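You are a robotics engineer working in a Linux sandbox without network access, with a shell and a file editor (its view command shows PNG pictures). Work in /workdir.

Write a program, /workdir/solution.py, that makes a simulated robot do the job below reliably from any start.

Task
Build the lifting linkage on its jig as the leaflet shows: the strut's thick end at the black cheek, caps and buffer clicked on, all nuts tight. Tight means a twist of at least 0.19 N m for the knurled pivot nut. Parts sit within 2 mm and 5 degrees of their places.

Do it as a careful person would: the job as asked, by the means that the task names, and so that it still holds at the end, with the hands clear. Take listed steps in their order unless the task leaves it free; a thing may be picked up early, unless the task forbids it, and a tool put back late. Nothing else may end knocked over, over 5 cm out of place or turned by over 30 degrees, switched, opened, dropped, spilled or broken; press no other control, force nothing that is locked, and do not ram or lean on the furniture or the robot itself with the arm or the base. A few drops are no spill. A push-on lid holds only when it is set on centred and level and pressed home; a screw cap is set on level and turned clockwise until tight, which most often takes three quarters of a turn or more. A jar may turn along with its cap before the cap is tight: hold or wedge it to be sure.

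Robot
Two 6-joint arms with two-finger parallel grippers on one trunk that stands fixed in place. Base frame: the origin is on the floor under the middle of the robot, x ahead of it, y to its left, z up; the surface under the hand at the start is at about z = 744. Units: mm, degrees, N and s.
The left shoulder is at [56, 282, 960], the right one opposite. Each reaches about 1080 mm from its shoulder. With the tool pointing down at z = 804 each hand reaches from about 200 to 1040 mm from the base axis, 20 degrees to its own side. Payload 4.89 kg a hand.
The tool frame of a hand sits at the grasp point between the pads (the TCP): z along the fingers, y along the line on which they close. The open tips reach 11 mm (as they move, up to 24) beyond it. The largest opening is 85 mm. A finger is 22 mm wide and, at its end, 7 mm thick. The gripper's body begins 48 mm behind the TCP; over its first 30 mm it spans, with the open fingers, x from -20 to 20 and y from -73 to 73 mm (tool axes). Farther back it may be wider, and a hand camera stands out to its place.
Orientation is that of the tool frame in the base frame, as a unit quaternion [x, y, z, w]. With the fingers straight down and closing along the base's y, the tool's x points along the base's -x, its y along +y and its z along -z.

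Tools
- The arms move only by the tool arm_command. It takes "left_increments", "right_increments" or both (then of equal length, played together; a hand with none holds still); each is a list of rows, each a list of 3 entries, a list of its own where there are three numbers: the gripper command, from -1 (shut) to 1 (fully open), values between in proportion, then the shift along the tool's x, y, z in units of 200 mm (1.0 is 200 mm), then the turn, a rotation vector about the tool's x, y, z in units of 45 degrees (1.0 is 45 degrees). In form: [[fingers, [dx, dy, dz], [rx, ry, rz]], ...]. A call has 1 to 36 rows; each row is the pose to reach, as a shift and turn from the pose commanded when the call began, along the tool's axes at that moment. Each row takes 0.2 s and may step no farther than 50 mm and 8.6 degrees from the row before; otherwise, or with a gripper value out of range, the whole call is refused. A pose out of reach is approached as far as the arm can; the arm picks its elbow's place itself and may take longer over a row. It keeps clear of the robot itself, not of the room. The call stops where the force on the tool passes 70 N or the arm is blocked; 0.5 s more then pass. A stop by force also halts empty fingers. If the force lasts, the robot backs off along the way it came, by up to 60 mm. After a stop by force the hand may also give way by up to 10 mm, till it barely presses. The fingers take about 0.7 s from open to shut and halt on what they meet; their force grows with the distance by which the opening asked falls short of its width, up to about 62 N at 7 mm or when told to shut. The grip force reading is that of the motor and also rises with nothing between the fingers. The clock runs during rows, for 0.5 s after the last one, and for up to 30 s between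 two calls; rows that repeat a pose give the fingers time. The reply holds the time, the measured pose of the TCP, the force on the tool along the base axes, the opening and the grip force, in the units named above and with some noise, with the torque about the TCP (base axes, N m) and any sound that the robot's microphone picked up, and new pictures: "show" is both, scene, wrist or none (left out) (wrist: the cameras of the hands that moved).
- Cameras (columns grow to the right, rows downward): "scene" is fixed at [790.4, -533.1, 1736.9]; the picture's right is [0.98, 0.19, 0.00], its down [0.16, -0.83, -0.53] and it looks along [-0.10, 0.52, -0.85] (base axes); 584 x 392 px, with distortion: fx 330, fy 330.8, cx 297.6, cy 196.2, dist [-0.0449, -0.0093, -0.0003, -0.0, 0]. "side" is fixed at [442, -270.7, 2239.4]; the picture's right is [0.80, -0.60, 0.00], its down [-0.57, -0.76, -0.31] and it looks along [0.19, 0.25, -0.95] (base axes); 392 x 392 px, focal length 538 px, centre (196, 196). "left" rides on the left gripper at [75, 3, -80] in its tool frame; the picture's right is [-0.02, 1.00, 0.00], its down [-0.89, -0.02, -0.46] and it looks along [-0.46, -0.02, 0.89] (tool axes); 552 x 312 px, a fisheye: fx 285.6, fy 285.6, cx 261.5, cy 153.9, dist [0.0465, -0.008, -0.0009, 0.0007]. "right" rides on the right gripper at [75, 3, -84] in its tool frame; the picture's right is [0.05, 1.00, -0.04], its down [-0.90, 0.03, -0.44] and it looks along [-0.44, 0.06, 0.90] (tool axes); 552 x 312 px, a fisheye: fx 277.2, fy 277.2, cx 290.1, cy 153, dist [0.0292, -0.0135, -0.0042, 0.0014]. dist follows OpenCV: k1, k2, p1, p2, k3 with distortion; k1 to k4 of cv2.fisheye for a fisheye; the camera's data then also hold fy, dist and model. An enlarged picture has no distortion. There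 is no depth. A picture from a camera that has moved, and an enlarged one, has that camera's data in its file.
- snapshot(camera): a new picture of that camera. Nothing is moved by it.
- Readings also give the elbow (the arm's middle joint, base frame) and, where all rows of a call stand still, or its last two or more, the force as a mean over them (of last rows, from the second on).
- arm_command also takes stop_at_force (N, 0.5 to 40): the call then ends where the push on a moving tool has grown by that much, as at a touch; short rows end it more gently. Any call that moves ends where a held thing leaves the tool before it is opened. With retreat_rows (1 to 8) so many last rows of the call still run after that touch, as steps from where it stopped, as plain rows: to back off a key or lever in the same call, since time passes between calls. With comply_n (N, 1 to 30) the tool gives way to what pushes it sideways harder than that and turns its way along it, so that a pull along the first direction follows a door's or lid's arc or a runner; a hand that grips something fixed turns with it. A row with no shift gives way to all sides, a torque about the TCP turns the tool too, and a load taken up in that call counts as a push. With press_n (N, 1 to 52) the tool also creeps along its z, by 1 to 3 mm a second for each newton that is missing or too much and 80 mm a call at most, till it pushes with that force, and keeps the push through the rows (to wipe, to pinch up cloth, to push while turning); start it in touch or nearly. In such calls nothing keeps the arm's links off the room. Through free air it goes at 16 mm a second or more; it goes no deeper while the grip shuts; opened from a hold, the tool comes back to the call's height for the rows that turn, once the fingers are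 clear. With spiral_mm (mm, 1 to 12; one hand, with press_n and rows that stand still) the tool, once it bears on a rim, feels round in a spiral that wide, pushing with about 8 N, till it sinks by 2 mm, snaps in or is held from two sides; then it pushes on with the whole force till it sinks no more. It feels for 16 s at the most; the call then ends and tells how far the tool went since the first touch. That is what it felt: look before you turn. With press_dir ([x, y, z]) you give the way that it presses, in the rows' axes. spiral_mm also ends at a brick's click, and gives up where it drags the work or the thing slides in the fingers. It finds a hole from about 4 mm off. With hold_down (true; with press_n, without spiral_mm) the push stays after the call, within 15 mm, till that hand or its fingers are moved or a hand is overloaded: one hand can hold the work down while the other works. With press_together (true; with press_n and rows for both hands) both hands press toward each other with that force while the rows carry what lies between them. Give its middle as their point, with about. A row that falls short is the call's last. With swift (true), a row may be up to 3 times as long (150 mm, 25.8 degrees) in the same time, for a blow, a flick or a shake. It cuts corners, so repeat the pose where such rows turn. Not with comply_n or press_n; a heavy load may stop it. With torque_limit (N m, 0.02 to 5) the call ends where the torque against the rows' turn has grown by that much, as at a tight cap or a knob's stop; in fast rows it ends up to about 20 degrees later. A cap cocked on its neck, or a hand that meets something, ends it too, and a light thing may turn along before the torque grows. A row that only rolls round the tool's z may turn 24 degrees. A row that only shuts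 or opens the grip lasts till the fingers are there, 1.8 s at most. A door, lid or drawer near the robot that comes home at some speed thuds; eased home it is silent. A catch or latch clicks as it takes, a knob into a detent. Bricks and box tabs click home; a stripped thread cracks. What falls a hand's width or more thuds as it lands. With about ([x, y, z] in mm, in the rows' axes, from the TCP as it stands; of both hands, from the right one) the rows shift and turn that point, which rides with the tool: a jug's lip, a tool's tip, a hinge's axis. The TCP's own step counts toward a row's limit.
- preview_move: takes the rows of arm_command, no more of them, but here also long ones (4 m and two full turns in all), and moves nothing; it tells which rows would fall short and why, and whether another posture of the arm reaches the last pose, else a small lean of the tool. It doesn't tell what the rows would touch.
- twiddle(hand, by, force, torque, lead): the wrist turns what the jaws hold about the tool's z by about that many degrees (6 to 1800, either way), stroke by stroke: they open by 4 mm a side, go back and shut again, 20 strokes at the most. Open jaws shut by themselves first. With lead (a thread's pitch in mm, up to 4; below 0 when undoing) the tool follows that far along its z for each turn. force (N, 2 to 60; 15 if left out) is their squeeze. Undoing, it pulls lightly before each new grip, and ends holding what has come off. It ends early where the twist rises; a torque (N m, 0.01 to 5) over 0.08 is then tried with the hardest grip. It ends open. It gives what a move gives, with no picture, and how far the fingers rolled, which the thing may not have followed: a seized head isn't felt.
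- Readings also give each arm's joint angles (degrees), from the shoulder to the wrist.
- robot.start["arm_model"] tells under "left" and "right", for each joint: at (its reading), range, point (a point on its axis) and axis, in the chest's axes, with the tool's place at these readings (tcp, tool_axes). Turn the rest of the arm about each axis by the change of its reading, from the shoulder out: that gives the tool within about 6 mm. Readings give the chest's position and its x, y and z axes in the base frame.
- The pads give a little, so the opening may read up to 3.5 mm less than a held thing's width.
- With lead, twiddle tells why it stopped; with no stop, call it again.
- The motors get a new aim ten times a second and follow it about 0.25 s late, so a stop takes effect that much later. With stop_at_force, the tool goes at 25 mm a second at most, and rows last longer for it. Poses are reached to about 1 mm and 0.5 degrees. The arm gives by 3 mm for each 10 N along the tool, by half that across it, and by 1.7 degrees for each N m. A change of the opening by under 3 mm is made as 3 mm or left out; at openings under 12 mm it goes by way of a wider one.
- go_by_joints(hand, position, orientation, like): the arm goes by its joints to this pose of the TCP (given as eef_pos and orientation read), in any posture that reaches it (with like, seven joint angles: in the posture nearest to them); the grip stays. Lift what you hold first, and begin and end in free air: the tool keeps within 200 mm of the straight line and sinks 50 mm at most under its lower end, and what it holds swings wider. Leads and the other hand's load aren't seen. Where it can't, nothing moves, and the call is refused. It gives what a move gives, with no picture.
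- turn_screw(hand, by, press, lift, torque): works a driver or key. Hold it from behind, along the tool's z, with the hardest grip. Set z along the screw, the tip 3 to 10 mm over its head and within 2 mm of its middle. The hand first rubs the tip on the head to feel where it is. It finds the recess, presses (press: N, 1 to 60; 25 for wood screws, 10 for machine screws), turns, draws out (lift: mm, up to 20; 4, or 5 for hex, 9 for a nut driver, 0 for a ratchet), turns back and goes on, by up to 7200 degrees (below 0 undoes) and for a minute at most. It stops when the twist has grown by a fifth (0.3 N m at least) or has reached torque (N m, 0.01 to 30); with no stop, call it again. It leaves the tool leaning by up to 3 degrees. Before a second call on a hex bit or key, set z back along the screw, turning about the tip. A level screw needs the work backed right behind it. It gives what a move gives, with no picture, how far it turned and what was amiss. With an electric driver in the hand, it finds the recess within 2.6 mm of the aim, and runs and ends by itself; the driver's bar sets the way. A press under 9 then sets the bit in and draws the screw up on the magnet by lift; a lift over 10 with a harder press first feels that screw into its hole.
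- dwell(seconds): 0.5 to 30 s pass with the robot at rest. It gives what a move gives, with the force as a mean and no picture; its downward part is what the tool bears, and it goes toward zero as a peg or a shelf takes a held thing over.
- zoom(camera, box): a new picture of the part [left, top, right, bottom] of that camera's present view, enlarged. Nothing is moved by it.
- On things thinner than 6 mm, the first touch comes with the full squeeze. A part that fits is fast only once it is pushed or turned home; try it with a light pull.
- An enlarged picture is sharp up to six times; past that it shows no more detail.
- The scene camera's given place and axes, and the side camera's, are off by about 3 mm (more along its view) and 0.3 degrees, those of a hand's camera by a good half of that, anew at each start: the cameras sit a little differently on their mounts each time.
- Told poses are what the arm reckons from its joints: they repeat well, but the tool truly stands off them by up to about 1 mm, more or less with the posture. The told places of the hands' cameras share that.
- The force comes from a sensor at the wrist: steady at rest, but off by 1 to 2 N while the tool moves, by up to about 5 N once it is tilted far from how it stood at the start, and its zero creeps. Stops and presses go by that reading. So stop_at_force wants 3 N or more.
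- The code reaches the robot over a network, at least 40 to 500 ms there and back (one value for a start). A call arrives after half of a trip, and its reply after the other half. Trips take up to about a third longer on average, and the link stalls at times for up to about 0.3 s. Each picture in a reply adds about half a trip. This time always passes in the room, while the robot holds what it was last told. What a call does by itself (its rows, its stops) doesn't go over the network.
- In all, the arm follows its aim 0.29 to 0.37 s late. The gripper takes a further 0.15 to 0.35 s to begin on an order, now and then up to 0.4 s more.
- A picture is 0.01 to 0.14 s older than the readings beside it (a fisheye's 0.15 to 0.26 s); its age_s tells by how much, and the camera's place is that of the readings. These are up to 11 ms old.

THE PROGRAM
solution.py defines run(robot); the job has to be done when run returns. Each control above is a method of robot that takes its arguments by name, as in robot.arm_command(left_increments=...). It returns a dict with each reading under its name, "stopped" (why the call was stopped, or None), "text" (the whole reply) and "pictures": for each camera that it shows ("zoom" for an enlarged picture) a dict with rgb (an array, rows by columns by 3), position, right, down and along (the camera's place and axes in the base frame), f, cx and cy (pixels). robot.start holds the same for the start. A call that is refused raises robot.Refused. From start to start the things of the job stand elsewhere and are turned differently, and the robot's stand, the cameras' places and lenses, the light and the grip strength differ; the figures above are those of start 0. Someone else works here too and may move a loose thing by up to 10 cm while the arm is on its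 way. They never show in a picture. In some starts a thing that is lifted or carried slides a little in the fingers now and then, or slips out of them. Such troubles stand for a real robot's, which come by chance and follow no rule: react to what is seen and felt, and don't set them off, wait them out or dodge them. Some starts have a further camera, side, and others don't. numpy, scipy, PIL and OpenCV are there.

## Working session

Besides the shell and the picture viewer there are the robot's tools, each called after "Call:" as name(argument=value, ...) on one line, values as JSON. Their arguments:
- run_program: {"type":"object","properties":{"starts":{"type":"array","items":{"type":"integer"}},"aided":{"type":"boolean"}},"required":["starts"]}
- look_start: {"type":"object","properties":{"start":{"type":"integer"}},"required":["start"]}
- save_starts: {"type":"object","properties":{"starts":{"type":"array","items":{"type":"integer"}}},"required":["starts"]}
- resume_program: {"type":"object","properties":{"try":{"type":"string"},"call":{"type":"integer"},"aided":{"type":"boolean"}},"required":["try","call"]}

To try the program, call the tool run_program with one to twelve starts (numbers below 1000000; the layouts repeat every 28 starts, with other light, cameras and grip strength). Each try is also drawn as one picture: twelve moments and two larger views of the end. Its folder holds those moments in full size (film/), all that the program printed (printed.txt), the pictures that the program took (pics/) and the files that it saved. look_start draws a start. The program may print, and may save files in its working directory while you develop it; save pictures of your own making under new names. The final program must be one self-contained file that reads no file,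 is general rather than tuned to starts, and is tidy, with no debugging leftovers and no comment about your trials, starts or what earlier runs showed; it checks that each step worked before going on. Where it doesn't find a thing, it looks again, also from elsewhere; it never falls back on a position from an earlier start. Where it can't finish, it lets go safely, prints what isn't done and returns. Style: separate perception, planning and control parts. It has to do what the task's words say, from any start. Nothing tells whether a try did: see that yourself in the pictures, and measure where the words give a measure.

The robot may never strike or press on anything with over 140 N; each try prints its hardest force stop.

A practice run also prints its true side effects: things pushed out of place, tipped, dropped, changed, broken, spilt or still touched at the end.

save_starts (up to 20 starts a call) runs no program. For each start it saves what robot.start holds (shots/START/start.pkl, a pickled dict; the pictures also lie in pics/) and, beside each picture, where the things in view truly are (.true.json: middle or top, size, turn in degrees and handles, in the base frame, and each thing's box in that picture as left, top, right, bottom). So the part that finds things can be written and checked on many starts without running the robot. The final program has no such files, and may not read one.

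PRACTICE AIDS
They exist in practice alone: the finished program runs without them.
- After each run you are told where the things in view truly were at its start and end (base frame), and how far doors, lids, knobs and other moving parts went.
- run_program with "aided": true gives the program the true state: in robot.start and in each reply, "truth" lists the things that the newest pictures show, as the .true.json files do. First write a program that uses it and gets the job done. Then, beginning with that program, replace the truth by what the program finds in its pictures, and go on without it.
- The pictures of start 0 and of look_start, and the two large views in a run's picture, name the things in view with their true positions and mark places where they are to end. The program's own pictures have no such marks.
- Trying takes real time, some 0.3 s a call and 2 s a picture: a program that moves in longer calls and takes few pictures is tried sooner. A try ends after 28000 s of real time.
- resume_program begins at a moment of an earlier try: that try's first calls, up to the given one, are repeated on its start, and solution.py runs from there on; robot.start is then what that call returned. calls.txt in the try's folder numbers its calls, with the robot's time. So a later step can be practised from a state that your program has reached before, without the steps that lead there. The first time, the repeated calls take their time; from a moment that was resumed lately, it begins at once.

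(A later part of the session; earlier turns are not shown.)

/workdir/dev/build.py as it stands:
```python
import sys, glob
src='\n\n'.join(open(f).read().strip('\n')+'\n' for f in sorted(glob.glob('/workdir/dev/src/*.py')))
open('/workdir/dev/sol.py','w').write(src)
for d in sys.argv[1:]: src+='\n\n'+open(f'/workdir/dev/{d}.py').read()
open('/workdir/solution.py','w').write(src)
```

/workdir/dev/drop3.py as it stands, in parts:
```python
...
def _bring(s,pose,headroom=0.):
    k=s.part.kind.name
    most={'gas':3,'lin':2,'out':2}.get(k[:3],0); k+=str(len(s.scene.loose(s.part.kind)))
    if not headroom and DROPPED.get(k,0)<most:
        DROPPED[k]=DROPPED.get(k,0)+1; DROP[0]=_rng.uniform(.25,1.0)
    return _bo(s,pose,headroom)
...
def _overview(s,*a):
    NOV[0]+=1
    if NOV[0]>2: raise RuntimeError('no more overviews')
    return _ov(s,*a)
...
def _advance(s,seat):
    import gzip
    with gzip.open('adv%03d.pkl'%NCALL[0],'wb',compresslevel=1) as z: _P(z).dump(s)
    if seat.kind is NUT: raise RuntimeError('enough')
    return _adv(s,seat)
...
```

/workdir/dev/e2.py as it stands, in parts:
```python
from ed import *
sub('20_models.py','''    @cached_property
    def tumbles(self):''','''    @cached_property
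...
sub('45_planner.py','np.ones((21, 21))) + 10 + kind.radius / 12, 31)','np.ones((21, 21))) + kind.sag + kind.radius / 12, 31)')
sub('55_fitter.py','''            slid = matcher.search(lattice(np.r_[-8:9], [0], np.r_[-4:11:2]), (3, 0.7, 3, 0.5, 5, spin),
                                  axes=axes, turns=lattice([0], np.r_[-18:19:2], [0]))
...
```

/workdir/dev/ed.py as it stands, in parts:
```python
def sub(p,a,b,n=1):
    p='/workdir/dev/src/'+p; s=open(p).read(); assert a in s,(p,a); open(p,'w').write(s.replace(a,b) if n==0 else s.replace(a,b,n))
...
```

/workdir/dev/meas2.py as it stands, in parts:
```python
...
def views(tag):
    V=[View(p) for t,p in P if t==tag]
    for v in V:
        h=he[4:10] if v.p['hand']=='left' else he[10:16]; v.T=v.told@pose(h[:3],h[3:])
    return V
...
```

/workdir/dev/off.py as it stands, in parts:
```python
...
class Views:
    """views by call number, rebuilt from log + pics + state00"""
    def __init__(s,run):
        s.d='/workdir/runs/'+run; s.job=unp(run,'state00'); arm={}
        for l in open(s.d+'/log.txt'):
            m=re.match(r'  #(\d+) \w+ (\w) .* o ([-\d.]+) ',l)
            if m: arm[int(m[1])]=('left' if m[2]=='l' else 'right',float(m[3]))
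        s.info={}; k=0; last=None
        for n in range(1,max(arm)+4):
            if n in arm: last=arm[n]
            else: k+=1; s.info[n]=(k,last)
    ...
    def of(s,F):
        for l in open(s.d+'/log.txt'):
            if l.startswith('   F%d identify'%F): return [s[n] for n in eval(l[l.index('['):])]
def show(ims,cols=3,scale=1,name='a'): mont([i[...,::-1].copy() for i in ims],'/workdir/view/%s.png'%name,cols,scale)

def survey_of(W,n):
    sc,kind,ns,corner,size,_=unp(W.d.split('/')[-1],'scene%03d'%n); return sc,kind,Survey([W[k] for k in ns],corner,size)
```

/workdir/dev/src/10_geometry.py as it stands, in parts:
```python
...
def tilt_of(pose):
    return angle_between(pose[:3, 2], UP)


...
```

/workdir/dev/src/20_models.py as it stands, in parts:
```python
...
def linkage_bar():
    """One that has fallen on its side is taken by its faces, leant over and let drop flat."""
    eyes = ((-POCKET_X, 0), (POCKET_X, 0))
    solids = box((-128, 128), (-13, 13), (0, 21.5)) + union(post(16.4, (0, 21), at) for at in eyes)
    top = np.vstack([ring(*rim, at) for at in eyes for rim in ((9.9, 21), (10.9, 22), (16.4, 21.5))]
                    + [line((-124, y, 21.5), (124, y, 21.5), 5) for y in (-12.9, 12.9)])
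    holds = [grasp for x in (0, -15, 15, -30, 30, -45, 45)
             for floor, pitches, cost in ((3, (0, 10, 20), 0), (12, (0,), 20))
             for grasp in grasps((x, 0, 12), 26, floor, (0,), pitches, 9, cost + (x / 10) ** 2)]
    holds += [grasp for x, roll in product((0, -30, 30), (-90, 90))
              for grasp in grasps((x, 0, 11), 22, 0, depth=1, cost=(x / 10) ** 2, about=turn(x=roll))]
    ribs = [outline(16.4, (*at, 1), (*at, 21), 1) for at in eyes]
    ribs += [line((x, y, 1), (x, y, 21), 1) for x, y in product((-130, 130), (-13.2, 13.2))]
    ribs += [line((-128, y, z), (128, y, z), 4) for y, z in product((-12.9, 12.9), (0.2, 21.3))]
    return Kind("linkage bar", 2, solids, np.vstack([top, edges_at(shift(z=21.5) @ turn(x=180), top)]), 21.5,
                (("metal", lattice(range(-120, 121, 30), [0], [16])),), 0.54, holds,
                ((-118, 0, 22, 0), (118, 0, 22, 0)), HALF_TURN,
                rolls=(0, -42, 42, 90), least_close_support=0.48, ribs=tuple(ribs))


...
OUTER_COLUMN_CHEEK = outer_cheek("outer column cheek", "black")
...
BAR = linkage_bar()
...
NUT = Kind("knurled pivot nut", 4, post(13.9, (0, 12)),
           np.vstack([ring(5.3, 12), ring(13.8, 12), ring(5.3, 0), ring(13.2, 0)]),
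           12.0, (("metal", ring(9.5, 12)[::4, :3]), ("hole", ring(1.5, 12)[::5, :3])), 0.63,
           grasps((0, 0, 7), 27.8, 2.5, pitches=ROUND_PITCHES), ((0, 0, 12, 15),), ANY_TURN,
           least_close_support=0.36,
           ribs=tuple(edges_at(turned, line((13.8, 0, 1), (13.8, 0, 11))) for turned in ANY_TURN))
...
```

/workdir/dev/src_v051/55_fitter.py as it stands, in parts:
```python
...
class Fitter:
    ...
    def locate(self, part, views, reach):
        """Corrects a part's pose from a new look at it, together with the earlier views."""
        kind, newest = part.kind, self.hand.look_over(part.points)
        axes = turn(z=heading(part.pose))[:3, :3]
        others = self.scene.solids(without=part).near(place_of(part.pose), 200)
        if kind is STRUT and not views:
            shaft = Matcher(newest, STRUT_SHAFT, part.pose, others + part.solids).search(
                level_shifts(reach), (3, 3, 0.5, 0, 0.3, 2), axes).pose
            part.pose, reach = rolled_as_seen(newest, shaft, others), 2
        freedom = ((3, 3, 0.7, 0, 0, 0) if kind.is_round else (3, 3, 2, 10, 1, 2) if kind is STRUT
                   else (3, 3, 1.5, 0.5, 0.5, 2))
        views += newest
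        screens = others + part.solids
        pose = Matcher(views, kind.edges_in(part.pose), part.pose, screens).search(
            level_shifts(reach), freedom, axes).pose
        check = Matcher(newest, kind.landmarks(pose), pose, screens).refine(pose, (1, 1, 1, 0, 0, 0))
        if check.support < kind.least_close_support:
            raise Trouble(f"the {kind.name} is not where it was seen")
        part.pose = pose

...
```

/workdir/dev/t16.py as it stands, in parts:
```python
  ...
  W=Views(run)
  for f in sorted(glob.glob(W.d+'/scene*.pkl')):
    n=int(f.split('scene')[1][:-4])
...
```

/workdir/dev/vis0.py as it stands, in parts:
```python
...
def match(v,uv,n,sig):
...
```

View /workdir/view/a.png

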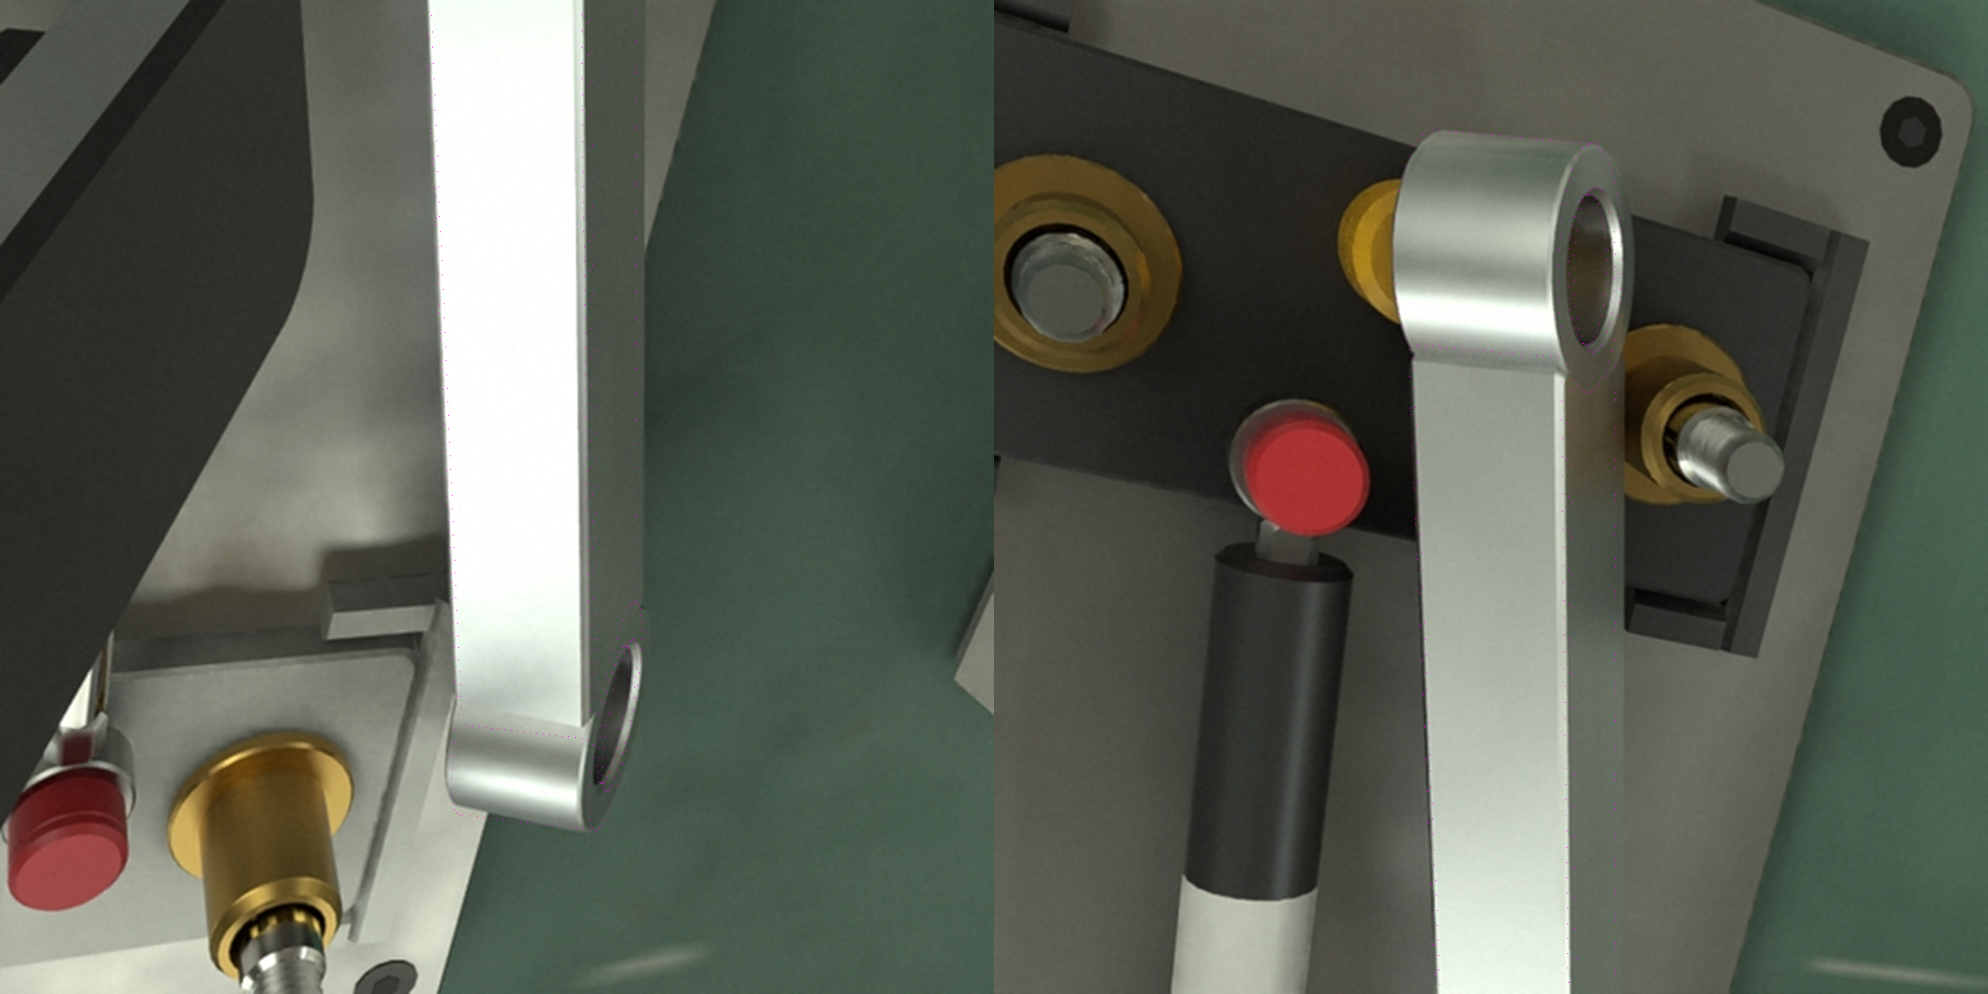

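```bash
cd /workdir/dev && python3 - <<'E'
from ed import *
sub('55_fitter.py','''        if check.support < kind.least_close_support:
''','''        lenience = 0.8 if kind is BAR and tilt_of(pose) > 35 else 1.0   # for its chamfers, seen from the side
        if check.support < lenience * kind.least_close_support:
''')
sub('20_models.py','product((-130, 130), (-13.2, 13.2))','product((-130.5, 130.5), (-13.2, 13.2))')
s=open('drop3.py').read()
s=s.replace("{'gas':3,'lin':2,'out':2}","{'lin':3}").replace("_rng.uniform(.25,1.0)","_rng.uniform(.35,1.0)").replace("NOV[0]>2","NOV[0]>4").replace("if seat.kind is NUT:","if seat.kind is OUTER_COLUMN_CHEEK:")
open('drop4.py','w').write(s)
E
python3 build.py dbg drop4
```

```text
(no output)
```

Call:
run_program(starts=[15,20,23,24,26,1,12])

```text
start 15: the program ran to its end; ended at 1742 s after 769 calls; force stops 0; side effects: none; picture: runs/055_start15/film.png
truly, at the start (base frame, mm): pinned column cheek middle [830.0, 11.0, 771.0], turned -91.0 degrees; outer column cheek middle [785.0, 156.0, 759.0], turned -43.0 degrees; flanged bush middle [544.0, -524.0, 756.0], turned 153.0 degrees; flanged bush middle [642.0, -301.0, 756.0], turned -93.0 degrees; pinned head cheek middle [730.0, -482.0, 771.0], turned -107.0 degrees; outer head cheek middle [752.0, -608.0, 759.0], turned -40.0 degrees; flanged bush middle [658.0, -551.0, 756.0], turned -21.0 degrees; flanged bush middle [485.0, -514.0, 756.0], turned 163.0 degrees; gas strut middle [552.0, -356.0, 763.0], turned -94.0 degrees; linkage bar middle [636.0, 56.0, 754.0], turned -99.0 degrees; linkage bar middle [690.0, -74.0, 754.0], turned -110.0 degrees; eye cap middle [499.0, -631.0, 748.0], turned -75.0 degrees; knurled pivot nut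 middle [766.0, 277.0, 749.0], turned 160.0 degrees; knurled pivot nut middle [905.0, 151.0, 749.0], turned 98.0 degrees; eye cap middle [588.0, -521.0, 748.0], turned -30.0 degrees; knurled pivot nut middle [630.0, -425.0, 749.0], turned 159.0 degrees
truly, at the end (base frame, mm): pinned column cheek middle [814.0, -97.0, 781.0], turned -100.0 degrees; outer column cheek middle [785.0, 156.0, 759.0], turned -43.0 degrees; flanged bush middle [797.0, -378.0, 775.0], turned 142.0 degrees; flanged bush middle [856.0, -104.0, 774.0], turned -108.0 degrees; pinned head cheek middle [756.0, -370.0, 785.0], turned -100.0 degrees; outer head cheek middle [752.0, -608.0, 759.0], turned -40.0 degrees; flanged bush middle [773.0, -89.0, 774.0], turned -45.0 degrees; flanged bush middle [715.0, -363.0, 780.0], turned 159.0 degrees; gas strut middle [785.0, -233.0, 774.0], turned -98.0 degrees; linkage bar middle [717.0, 8.0, 759.0], turned 175.0 degrees; linkage bar middle [827.0, -241.0, 780.0], turned -102.0 degrees; eye cap middle [770.0, -354.0, 785.0], turned -42.0 degrees; knurled pivot nut middle [766.0, 277.0, 749.0], turned 160.0 degrees; knurled pivot nut middle [905.0, 151.0, 749.0], turned 98.0 degrees; eye cap middle [801.0, -113.0, 781.0], turned -115.0 degrees; knurled pivot nut middle [630.0, -425.0, 749.0], turned 159.0 degrees
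Setback with the linkage bar on the rear bushes: the right arm was stopped (fell short).
Setback with the linkage bar on the rear bushes: the linkage bar does not go right down.
Stopped: no more overviews.

start 20: the program ran to its end; ended at 1371 s after 569 calls; force stops 0; side effects: none; picture: runs/055_start20/film.png
truly, at the start (base frame, mm): pinned column cheek middle [766.0, -184.0, 759.0], turned -93.0 degrees; outer column cheek middle [787.0, -309.0, 747.0], turned 103.0 degrees; flanged bush middle [630.0, 32.0, 743.0], turned 165.0 degrees; flanged bush middle [619.0, -43.0, 743.0], turned -166.0 degrees; pinned head cheek middle [697.0, 328.0, 759.0], turned 75.0 degrees; outer head cheek middle [701.0, 450.0, 747.0], turned 95.0 degrees; flanged bush middle [647.0, -349.0, 743.0], turned 9.0 degrees; flanged bush middle [559.0, -201.0, 743.0], turned 27.0 degrees; gas strut middle [491.0, -104.0, 750.0], turned -93.0 degrees; linkage bar middle [519.0, 258.0, 741.0], turned -100.0 degrees; linkage bar middle [588.0, 233.0, 741.0], turned -93.0 degrees; eye cap middle [663.0, -159.0, 735.0], turned -178.0 degrees; knurled pivot nut middle [591.0, 534.0, 736.0], turned 44.0 degrees; knurled pivot nut middle [578.0, 448.0, 736.0], turned -49.0 degrees; eye cap middle [568.0, -136.0, 735.0], turned 87.0 degrees; knurled pivot nut middle [567.0, -404.0, 736.0], turned 33.0 degrees
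truly, at the end (base frame, mm): pinned column cheek middle [730.0, 201.0, 769.0], turned -90.0 degrees; outer column cheek middle [787.0, -309.0, 747.0], turned 103.0 degrees; flanged bush middle [688.0, 201.0, 761.0], turned 158.0 degrees; flanged bush middle [771.0, 201.0, 761.0], turned -167.0 degrees; pinned head cheek middle [729.0, -79.0, 769.0], turned -90.0 degrees; outer head cheek middle [701.0, 450.0, 747.0], turned 95.0 degrees; flanged bush middle [687.0, -79.0, 761.0], turned 24.0 degrees; flanged bush middle [771.0, -79.0, 761.0], turned 12.0 degrees; gas strut middle [729.0, 61.0, 759.0], turned -85.0 degrees; linkage bar middle [688.0, 61.0, 763.0], turned 90.0 degrees; linkage bar middle [772.0, 61.0, 762.0], turned 90.0 degrees; eye cap middle [739.0, -61.0, 769.0], turned 76.0 degrees; knurled pivot nut middle [591.0, 534.0, 736.0], turned 44.0 degrees; knurled pivot nut middle [578.0, 448.0, 736.0], turned -49.0 degrees; eye cap middle [720.0, 183.0, 769.0], turned -3.0 degrees; knurled pivot nut middle [567.0, -404.0, 736.0], turned 33.0 degrees
Stopped: enough.

start 23: the program ran to its end; ended at 1496 s after 690 calls; force stops 0; side effects: none; picture: runs/055_start23/film.png
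truly, at the start (base frame, mm): pinned column cheek middle [911.0, -128.0, 766.0], turned -74.0 degrees; outer column cheek middle [991.0, -225.0, 752.0], turned -64.0 degrees; flanged bush middle [811.0, -186.0, 750.0], turned -141.0 degrees; flanged bush middle [866.0, -250.0, 750.0], turned 5.0 degrees; pinned head cheek middle [754.0, 377.0, 766.0], turned 97.0 degrees; outer head cheek middle [813.0, 490.0, 752.0], turned 124.0 degrees; flanged bush middle [721.0, -273.0, 750.0], turned 109.0 degrees; flanged bush middle [802.0, -286.0, 750.0], turned -104.0 degrees; gas strut middle [669.0, -108.0, 757.0], turned -88.0 degrees; linkage bar middle [575.0, 279.0, 748.0], turned -78.0 degrees; linkage bar middle [650.0, 274.0, 748.0], turned -78.0 degrees; eye cap middle [853.0, -205.0, 742.0], turned -54.0 degrees; knurled pivot nut middle [721.0, -7.0, 743.0], turned 15.0 degrees; knurled pivot nut middle [764.0, 618.0, 743.0], turned 11.0 degrees; eye cap middle [692.0, -300.0, 742.0], turned -114.0 degrees; knurled pivot nut middle [562.0, 530.0, 743.0], turned 132.0 degrees
truly, at the end (base frame, mm): pinned column cheek middle [820.0, 274.0, 776.0], turned -78.0 degrees; outer column cheek middle [991.0, -225.0, 752.0], turned -64.0 degrees; flanged bush middle [860.0, 283.0, 768.0], turned -110.0 degrees; flanged bush middle [919.0, 10.0, 768.0], turned 17.0 degrees; pinned head cheek middle [878.0, 1.0, 776.0], turned -78.0 degrees; outer head cheek middle [813.0, 490.0, 752.0], turned 124.0 degrees; flanged bush middle [779.0, 266.0, 768.0], turned 151.0 degrees; flanged bush middle [838.0, -8.0, 768.0], turned -91.0 degrees; gas strut middle [849.0, 137.0, 766.0], turned -73.0 degrees; linkage bar middle [890.0, 147.0, 769.0], turned -78.0 degrees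; linkage bar middle [809.0, 129.0, 769.0], turned -78.0 degrees; eye cap middle [884.0, 21.0, 775.0], turned 2.0 degrees; knurled pivot nut middle [721.0, -7.0, 743.0], turned 15.0 degrees; knurled pivot nut middle [764.0, 618.0, 743.0], turned 11.0 degrees; eye cap middle [813.0, 255.0, 775.0], turned -103.0 degrees; knurled pivot nut middle [562.0, 530.0, 743.0], turned 132.0 degrees
Setback with the pinned column cheek in its pocket: the pinned column cheek is not where it was seen.
Stopped: enough.

start 24: the program ran to its end; ended at 1213 s after 614 calls; force stops 0; side effects: none; picture: runs/055_start24/film.png
truly, at the start (base frame, mm): pinned column cheek middle [792.0, -212.0, 769.0], turned -91.0 degrees; outer column cheek middle [786.0, 449.0, 758.0], turned 117.0 degrees; flanged bush middle [599.0, 34.0, 754.0], turned 39.0 degrees; flanged bush middle [541.0, -314.0, 754.0], turned 22.0 degrees; pinned head cheek middle [793.0, 270.0, 769.0], turned -82.0 degrees; outer head cheek middle [921.0, -298.0, 758.0], turned 74.0 degrees; flanged bush middle [721.0, -373.0, 754.0], turned 57.0 degrees; flanged bush middle [659.0, -93.0, 754.0], turned -141.0 degrees; gas strut middle [573.0, -176.0, 761.0], turned -83.0 degrees; linkage bar middle [523.0, 227.0, 752.0], turned -69.0 degrees; linkage bar middle [631.0, 215.0, 752.0], turned -88.0 degrees; eye cap middle [685.0, -206.0, 746.0], turned 98.0 degrees; knurled pivot nut middle [578.0, 506.0, 747.0], turned 119.0 degrees; knurled pivot nut middle [475.0, 470.0, 747.0], turned 79.0 degrees; eye cap middle [798.0, -402.0, 746.0], turned -61.0 degrees; knurled pivot nut middle [667.0, -453.0, 747.0], turned 57.0 degrees
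truly, at the end (base frame, mm): pinned column cheek middle [743.0, 169.0, 779.0], turned -84.0 degrees; outer column cheek middle [786.0, 449.0, 758.0], turned 117.0 degrees; flanged bush middle [785.0, 173.0, 772.0], turned 33.0 degrees; flanged bush middle [732.0, -114.0, 772.0], turned 27.0 degrees; pinned head cheek middle [773.0, -110.0, 779.0], turned -84.0 degrees; outer head cheek middle [921.0, -298.0, 758.0], turned 74.0 degrees; flanged bush middle [815.0, -105.0, 772.0], turned 47.0 degrees; flanged bush middle [702.0, 164.0, 772.0], turned -151.0 degrees; gas strut middle [758.0, 30.0, 770.0], turned -79.0 degrees; linkage bar middle [800.0, 34.0, 773.0], turned -84.0 degrees; linkage bar middle [717.0, 24.0, 773.0], turned 96.0 degrees; eye cap middle [735.0, 150.0, 779.0], turned -1.0 degrees; knurled pivot nut middle [578.0, 506.0, 747.0], turned 119.0 degrees; knurled pivot nut middle [475.0, 470.0, 747.0], turned 79.0 degrees; eye cap middle [781.0, -91.0, 779.0], turned -85.0 degrees; knurled pivot nut middle [667.0, -453.0, 747.0], turned 57.0 degrees
Setback with the buffer on its peg: the right arm was stopped (stopped in row 13 (right hand): the held thing left the tool).
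Setback with the flanged bush on the rear column pin: the flanged bush is not where it was seen.
Stopped: enough.

start 26: the program ran to its end; ended at 1038 s after 516 calls; force stops 0; side effects: none; picture: runs/055_start26/film.png
truly, at the start (base frame, mm): pinned column cheek middle [748.0, 348.0, 769.0], turned 123.0 degrees; outer column cheek middle [688.0, 467.0, 757.0], turned -68.0 degrees; flanged bush middle [521.0, 197.0, 754.0], turned 93.0 degrees; flanged bush middle [634.0, -325.0, 754.0], turned 171.0 degrees; pinned head cheek middle [753.0, -220.0, 769.0], turned 96.0 degrees; outer head cheek middle [863.0, -329.0, 757.0], turned 124.0 degrees; flanged bush middle [625.0, -48.0, 754.0], turned -22.0 degrees; flanged bush middle [634.0, -134.0, 754.0], turned -75.0 degrees; gas strut middle [520.0, -110.0, 750.0], turned -89.0 degrees; linkage bar middle [468.0, 227.0, 752.0], turned -83.0 degrees; linkage bar middle [589.0, 246.0, 752.0], turned 78.0 degrees; eye cap middle [536.0, 256.0, 746.0], turned -76.0 degrees; knurled pivot nut middle [656.0, -189.0, 747.0], turned 122.0 degrees; knurled pivot nut middle [623.0, 495.0, 747.0], turned -156.0 degrees; eye cap middle [622.0, -260.0, 746.0], turned -79.0 degrees; knurled pivot nut middle [642.0, -413.0, 747.0], turned -108.0 degrees
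truly, at the end (base frame, mm): pinned column cheek middle [719.0, 198.0, 779.0], turned -84.0 degrees; outer column cheek middle [688.0, 467.0, 757.0], turned -68.0 degrees; flanged bush middle [760.0, 203.0, 772.0], turned 81.0 degrees; flanged bush middle [709.0, -86.0, 772.0], turned 174.0 degrees; pinned head cheek middle [750.0, -81.0, 779.0], turned -84.0 degrees; outer head cheek middle [863.0, -329.0, 757.0], turned 124.0 degrees; flanged bush middle [678.0, 193.0, 772.0], turned -28.0 degrees; flanged bush middle [791.0, -76.0, 772.0], turned -82.0 degrees; gas strut middle [734.0, 59.0, 770.0], turned -79.0 degrees; linkage bar middle [694.0, 53.0, 773.0], turned -84.0 degrees; linkage bar middle [776.0, 63.0, 773.0], turned -84.0 degrees; eye cap middle [711.0, 179.0, 779.0], turned -145.0 degrees; knurled pivot nut middle [656.0, -189.0, 747.0], turned 122.0 degrees; knurled pivot nut middle [623.0, 495.0, 747.0], turned -156.0 degrees; eye cap middle [758.0, -62.0, 779.0], turned -87.0 degrees; knurled pivot nut middle [642.0, -413.0, 747.0], turned -108.0 degrees
Setback with the pinned column cheek in its pocket: the pinned column cheek is not where it was seen.
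Stopped: enough.

start 1: the program ran to its end; ended at 623 s after 350 calls; force stops 0; side effects: none; picture: runs/055_start1/film.png
truly, at the start (base frame, mm): pinned column cheek middle [714.0, 351.0, 763.0], turned -91.0 degrees; outer column cheek middle [856.0, -232.0, 750.0], turned 149.0 degrees; flanged bush middle [515.0, 6.0, 747.0], turned 33.0 degrees; flanged bush middle [613.0, 14.0, 747.0], turned 164.0 degrees; pinned head cheek middle [824.0, -162.0, 763.0], turned -66.0 degrees; outer head cheek middle [649.0, 448.0, 750.0], turned 82.0 degrees; flanged bush middle [491.0, -134.0, 747.0], turned 153.0 degrees; flanged bush middle [722.0, -341.0, 747.0], turned -104.0 degrees; gas strut middle [584.0, -171.0, 755.0], turned -74.0 degrees; linkage bar middle [430.0, 262.0, 746.0], turned -80.0 degrees; linkage bar middle [530.0, 223.0, 746.0], turned -87.0 degrees; eye cap middle [619.0, -123.0, 739.0], turned -89.0 degrees; knurled pivot nut middle [435.0, 486.0, 741.0], turned -74.0 degrees; knurled pivot nut middle [499.0, 507.0, 741.0], turned -75.0 degrees; eye cap middle [694.0, -252.0, 739.0], turned 117.0 degrees; knurled pivot nut middle [560.0, -391.0, 741.0], turned 135.0 degrees
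truly, at the end (base frame, mm): pinned column cheek middle [677.0, 237.0, 773.0], turned -81.0 degrees; outer column cheek middle [856.0, -232.0, 750.0], turned 149.0 degrees; flanged bush middle [719.0, 244.0, 765.0], turned 27.0 degrees; flanged bush middle [682.0, -47.0, 765.0], turned 143.0 degrees; pinned head cheek middle [724.0, -40.0, 773.0], turned -81.0 degrees; outer head cheek middle [649.0, 448.0, 750.0], turned 82.0 degrees; flanged bush middle [636.0, 230.0, 765.0], turned 147.0 degrees; flanged bush middle [766.0, -33.0, 765.0], turned -113.0 degrees; gas strut middle [700.0, 98.0, 764.0], turned -76.0 degrees; linkage bar middle [430.0, 262.0, 746.0], turned -80.0 degrees; linkage bar middle [716.0, 119.0, 776.0], turned -80.0 degrees; eye cap middle [671.0, 218.0, 773.0], turned -170.0 degrees; knurled pivot nut middle [435.0, 486.0, 741.0], turned -74.0 degrees; knurled pivot nut middle [499.0, 507.0, 741.0], turned -75.0 degrees; eye cap middle [731.0, -21.0, 773.0], turned 81.0 degrees; knurled pivot nut middle [560.0, -391.0, 741.0], turned 135.0 degrees
Setback with the pinned column cheek in its pocket: the left arm was stopped (stopped in row 5 (left hand): the held thing left the tool).
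Setback with the flanged bush on the rear head pin: the flanged bush is not where it was seen.
Setback with the linkage bar on the rear bushes: no linkage bar is found within reach.
Setback with the linkage bar on the rear bushes: no linkage bar is found within reach.
Setback with the linkage bar on the rear bushes: no linkage bar is found within reach.
Setback with the linkage bar on the rear bushes: no linkage bar is found within reach.
Setback with the linkage bar on the rear bushes: no linkage bar is found within reach.
Setback with the linkage bar on the rear bushes: no linkage bar is found within reach.
Setback with the linkage bar on the rear bushes: no linkage bar is found within reach.
Setback with the linkage bar on the rear bushes: no linkage bar is found within reach.
Setback with the linkage bar on the rear bushes: no linkage bar is found within reach.
Setback with the linkage bar on the rear bushes: no linkage bar is found within reach.
Setback with the linkage bar on the rear bushes: no linkage bar is found within reach.
Setback with the linkage bar on the rear bushes: no linkage bar is found within reach.
Setback with the linkage bar on the rear bushes: no linkage bar is found within reach.
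Setback with the linkage bar on the rear bushes: no linkage bar is found within reach.
Setback with the linkage bar on the rear bushes: no linkage bar is found within reach.
Setback with the linkage bar on the rear bushes: no linkage bar is found within reach.
Setback with the linkage bar on the rear bushes: no linkage bar is found within reach.
Setback with the linkage bar on the rear bushes: no linkage bar is found within reach.
Setback with the linkage bar on the rear bushes: no linkage bar is found within reach.
Stopped: no linkage bar is found within reach.

start 12: the program ran to its end; ended at 1059 s after 562 calls; force stops 0; side effects: none; picture: runs/055_start12/film.png
truly, at the start (base frame, mm): pinned column cheek middle [752.0, 194.0, 767.0], turned -117.0 degrees; outer column cheek middle [771.0, 279.0, 755.0], turned 173.0 degrees; flanged bush middle [549.0, -161.0, 751.0], turned -13.0 degrees; flanged bush middle [514.0, -315.0, 751.0], turned 31.0 degrees; pinned head cheek middle [698.0, -366.0, 767.0], turned -89.0 degrees; outer head cheek middle [635.0, -503.0, 755.0], turned -3.0 degrees; flanged bush middle [883.0, -261.0, 751.0], turned -90.0 degrees; flanged bush middle [510.0, -226.0, 751.0], turned -66.0 degrees; gas strut middle [439.0, -223.0, 753.0], turned -87.0 degrees; linkage bar middle [543.0, 103.0, 750.0], turned -100.0 degrees; linkage bar middle [631.0, 165.0, 750.0], turned -104.0 degrees; eye cap middle [566.0, 342.0, 743.0], turned 110.0 degrees; knurled pivot nut middle [601.0, 384.0, 745.0], turned 132.0 degrees; knurled pivot nut middle [631.0, -297.0, 745.0], turned -65.0 degrees; eye cap middle [559.0, -317.0, 743.0], turned 175.0 degrees; knurled pivot nut middle [421.0, -406.0, 745.0], turned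 -177.0 degrees
truly, at the end (base frame, mm): pinned column cheek middle [742.0, 50.0, 777.0], turned -100.0 degrees; outer column cheek middle [771.0, 280.0, 755.0], turned 172.0 degrees; flanged bush middle [783.0, 42.0, 769.0], turned -21.0 degrees; flanged bush middle [653.0, -219.0, 769.0], turned 40.0 degrees; pinned head cheek middle [695.0, -226.0, 777.0], turned -100.0 degrees; outer head cheek middle [635.0, -503.0, 755.0], turned -3.0 degrees; flanged bush middle [736.0, -234.0, 769.0], turned -114.0 degrees; flanged bush middle [700.0, 57.0, 769.0], turned -88.0 degrees; gas strut middle [719.0, -88.0, 768.0], turned -95.0 degrees; linkage bar middle [677.0, -81.0, 771.0], turned -100.0 degrees; linkage bar middle [760.0, -95.0, 771.0], turned -100.0 degrees; eye cap middle [729.0, 34.0, 777.0], turned 10.0 degrees; knurled pivot nut middle [601.0, 384.0, 745.0], turned 132.0 degrees; knurled pivot nut middle [631.0, -297.0, 745.0], turned -65.0 degrees; eye cap middle [708.0, -210.0, 777.0], turned 150.0 degrees; knurled pivot nut middle [421.0, -406.0, 745.0], turned -177.0 degrees
Stopped: enough.
```

```bash
cd /workdir && python3 dev/build.py; for s in 15 1; do echo "=== $s"; grep -n -E "SEAT 1[01]|LEG .* linkage|INJECT|TROUBLE|SUSPECTS|suspect|identify" runs/055_start$s/log.txt | grep -v "no way" | head -70 | cut -c1-200; done; cd dev; cat > t31.py <<'E'
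from off import *
ims=[]
W=Views('055_start1')
F=[int(re.match(r'   F(\d+)',l)[1]) for l in open(W.d+'/log.txt') if ' identify ' in l]
ims+=[v.rgb for v in W.of(F[-1])]
W=Views('055_start15')
for f in sorted(glob.glob(W.d+'/scene*.pkl')):
    n=int(f[-7:-4]); sc,kind,sv=survey_of(W,n)
    if len(sv.views)==3: im=sv.views[2].rgb.copy(); cv2.putText(im,str(n),(5,25),0,.9,(255,255,0),2); ims.append(im)
show(ims,3,0.8)
E
python3 t31.py
```

```text
=== 15
392:SEAT 10 linkage bar on the rear bushes call 266 cpu 56 {'snapshot': 2, 'arm_command': 339, 'zoom': 100} t= 427.0
394: LEG right linkage bar last cost 4.8 w 26 [690. -74. 742.] [-0. -1. 70.] -> [ 830.8 -241.9  763.4] [-0. -0. 80.]
410:INJECT drop at [ 831.2 -242.3  858.9]
411:TROUBLE Trouble ('the right arm was stopped (dropped on purpose)',)
417:   SUSPECTS 289
418:    suspect [805.0, -240.0, 791.0]
422:   F159 identify [291, 293, 295]
423: LEG right linkage bar stop cost 76.4 w 22 [ 814. -242.  790.] [-2. 12. 77.] -> [ 866.9 -491.7  753.2] [ 47.  -8. -10.]
439:INJECT drop at [ 865.8 -501.6  814.6]
440:TROUBLE Trouble ('the right arm was stopped (dropped on purpose)',)
446:   SUSPECTS 318
447:    suspect [873.0, -472.0, 753.0]
451:   F168 identify [320, 322, 324]
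452: LEG right linkage bar last cost 4.2 w 26 [ 873. -473.  743.] [-1.  0. -7.] -> [ 830.8 -241.9  763.4] [-0. -0. 80.]
468:INJECT drop at [ 839.4 -283.9  877.9]
469:TROUBLE Trouble ('the right arm was stopped (dropped on purpose)',)
475:   SUSPECTS 347
476:    suspect [753.0, -277.0, 771.0]
480:   F177 identify [349, 351, 353]
481: LEG right linkage bar stop cost 74.9 w 22 [ 742. -279.  771.] [-1. -0. 89.] -> [ 705.9 -484.3  753.2] [-47.   8. -10.]
502:TROUBLE Trouble ('the right arm was stopped (fell short)',)
506:   SUSPECTS 379
507:    suspect [706.0, -472.0, 755.0]
511:   F187 identify [381, 383, 385]
512: LEG right linkage bar last cost 4.1 w 26 [ 706. -472.  745.] [-0.  1. -8.] -> [ 830.8 -241.9  763.4] [-0. -0. 80.]
628:   SUSPECTS 492
629:    suspect [826.0, -241.0, 780.0]
633:   F202 identify [494, 496, 498]
634:    suspect [692.0, 33.0, 759.0]
638:   F203 identify [500, 502, 504]
639:    suspect [724.0, -179.0, 770.0]
643:   F204 identify [506, 508, 510]
644:    suspect [566.0, -345.0, 771.0]
648:   F205 identify [512, 514, 516]
649:TROUBLE Trouble ('the linkage bar does not go right down',)
664:   SUSPECTS 542
665:    suspect [827.0, -240.0, 780.0]
669:   F206 identify [544, 546, 548]
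670:    suspect [926.0, -225.0, 773.0]
674:   F207 identify [550, 552, 554]
675:    suspect [953.0, -3.0, 773.0]
679:   F208 identify [556, 558, 560]
680:    suspect [588.0, 54.0, 753.0]
684:   F209 identify [562, 564, 566]
685: LEG right linkage bar last cost 5.0 w 26 [635.  55. 742.] [ 0.  0. 81.] -> [ 830.8 -241.9  763.4] [-0. -0. 80.]
701:INJECT drop at [704.5 -48.8 835.3]
702:TROUBLE Trouble ('the right arm was stopped (dropped on purpose)',)
708:   SUSPECTS 589
709:    suspect [694.0, -29.0, 753.0]
713:   F218 identify [591, 593, 595]
728:   SUSPECTS 621
729:    suspect [826.0, -241.0, 781.0]
733:   F219 identify [623, 625, 627]
734:    suspect [929.0, -223.0, 773.0]
738:   F220 identify [629, 631, 633]
739:    suspect [953.0, -3.0, 773.0]
743:   F221 identify [635, 637, 639]
744:    suspect [741.0, -286.0, 752.0]
748:   F222 identify [641, 643, 645]
749: LEG right linkage bar last cost 5.5 w 26 [695. -28. 743.] [-1. -4. 80.] -> [ 830.8 -241.9  763.4] [-0. -0. 80.]
766:INJECT drop at [ 782.7 -169.8  859.3]
767:TROUBLE Trouble ('the right arm was stopped (dropped on purpose)',)
773:   SUSPECTS 669
774:    suspect [826.0, -241.0, 780.0]
778:   F231 identify [671, 673, 675]
779:    suspect [554.0, -372.0, 756.0]
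783:   F232 identify [677, 679, 681]
784:    suspect [770.0, -133.0, 790.0]
788:   F233 identify [683, 685, 687]
803:   SUSPECTS 713
=== 1
50:TROUBLE Trouble ('the left arm was stopped (stopped in row 5 (left hand): the held thing left the tool)',)
56:   SUSPECTS 75
57:    suspect [715.0, 368.0, 738.0]
61:   F6 identify [77, 79, 81]
368:TROUBLE Trouble ('the flanged bush is not where it was seen',)
372:   SUSPECTS 273
373:    suspect [682.0, -253.0, 747.0]
377:   F136 identify [275, 277, 279]
438:SEAT 10 linkage bar on the rear bushes call 317 cpu 74 {'snapshot': 2, 'arm_command': 373, 'zoom': 113} t= 532.2
441: LEG left linkage bar last cost 5.1 w 26 [530. 223. 735.] [  0.   0. -87.] -> [742.2 105.1 755.5] [ -0.  -0. -81.]
457:INJECT drop at [742.  105.3 851.7]
458:TROUBLE Trouble ('the left arm was stopped (dropped on purpose)',)
464:   SUSPECTS 343
465:    suspect [710.0, 117.0, 770.0]
469:   F171 identify [345, 347, 349]
470:TROUBLE Trouble ('no linkage bar is found within reach',)
471:TROUBLE Trouble ('no linkage bar is found within reach',)
472:TROUBLE Trouble ('no linkage bar is found within reach',)
473:TROUBLE Trouble ('no linkage bar is found within reach',)
474:TROUBLE Trouble ('no linkage bar is found within reach',)
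475:TROUBLE Trouble ('no linkage bar is found within reach',)
476:TROUBLE Trouble ('no linkage bar is found within reach',)
477:TROUBLE Trouble ('no linkage bar is found within reach',)
478:TROUBLE Trouble ('no linkage bar is found within reach',)
479:TROUBLE Trouble ('no linkage bar is found within reach',)
480:TROUBLE Trouble ('no linkage bar is found within reach',)
481:TROUBLE Trouble ('no linkage bar is found within reach',)
482:TROUBLE Trouble ('no linkage bar is found within reach',)
483:TROUBLE Trouble ('no linkage bar is found within reach',)
484:TROUBLE Trouble ('no linkage bar is found within reach',)
485:TROUBLE Trouble ('no linkage bar is found within reach',)
486:TROUBLE Trouble ('no linkage bar is found within reach',)
487:TROUBLE Trouble ('no linkage bar is found within reach',)
488:TROUBLE Trouble ('no linkage bar is found within reach',)
```

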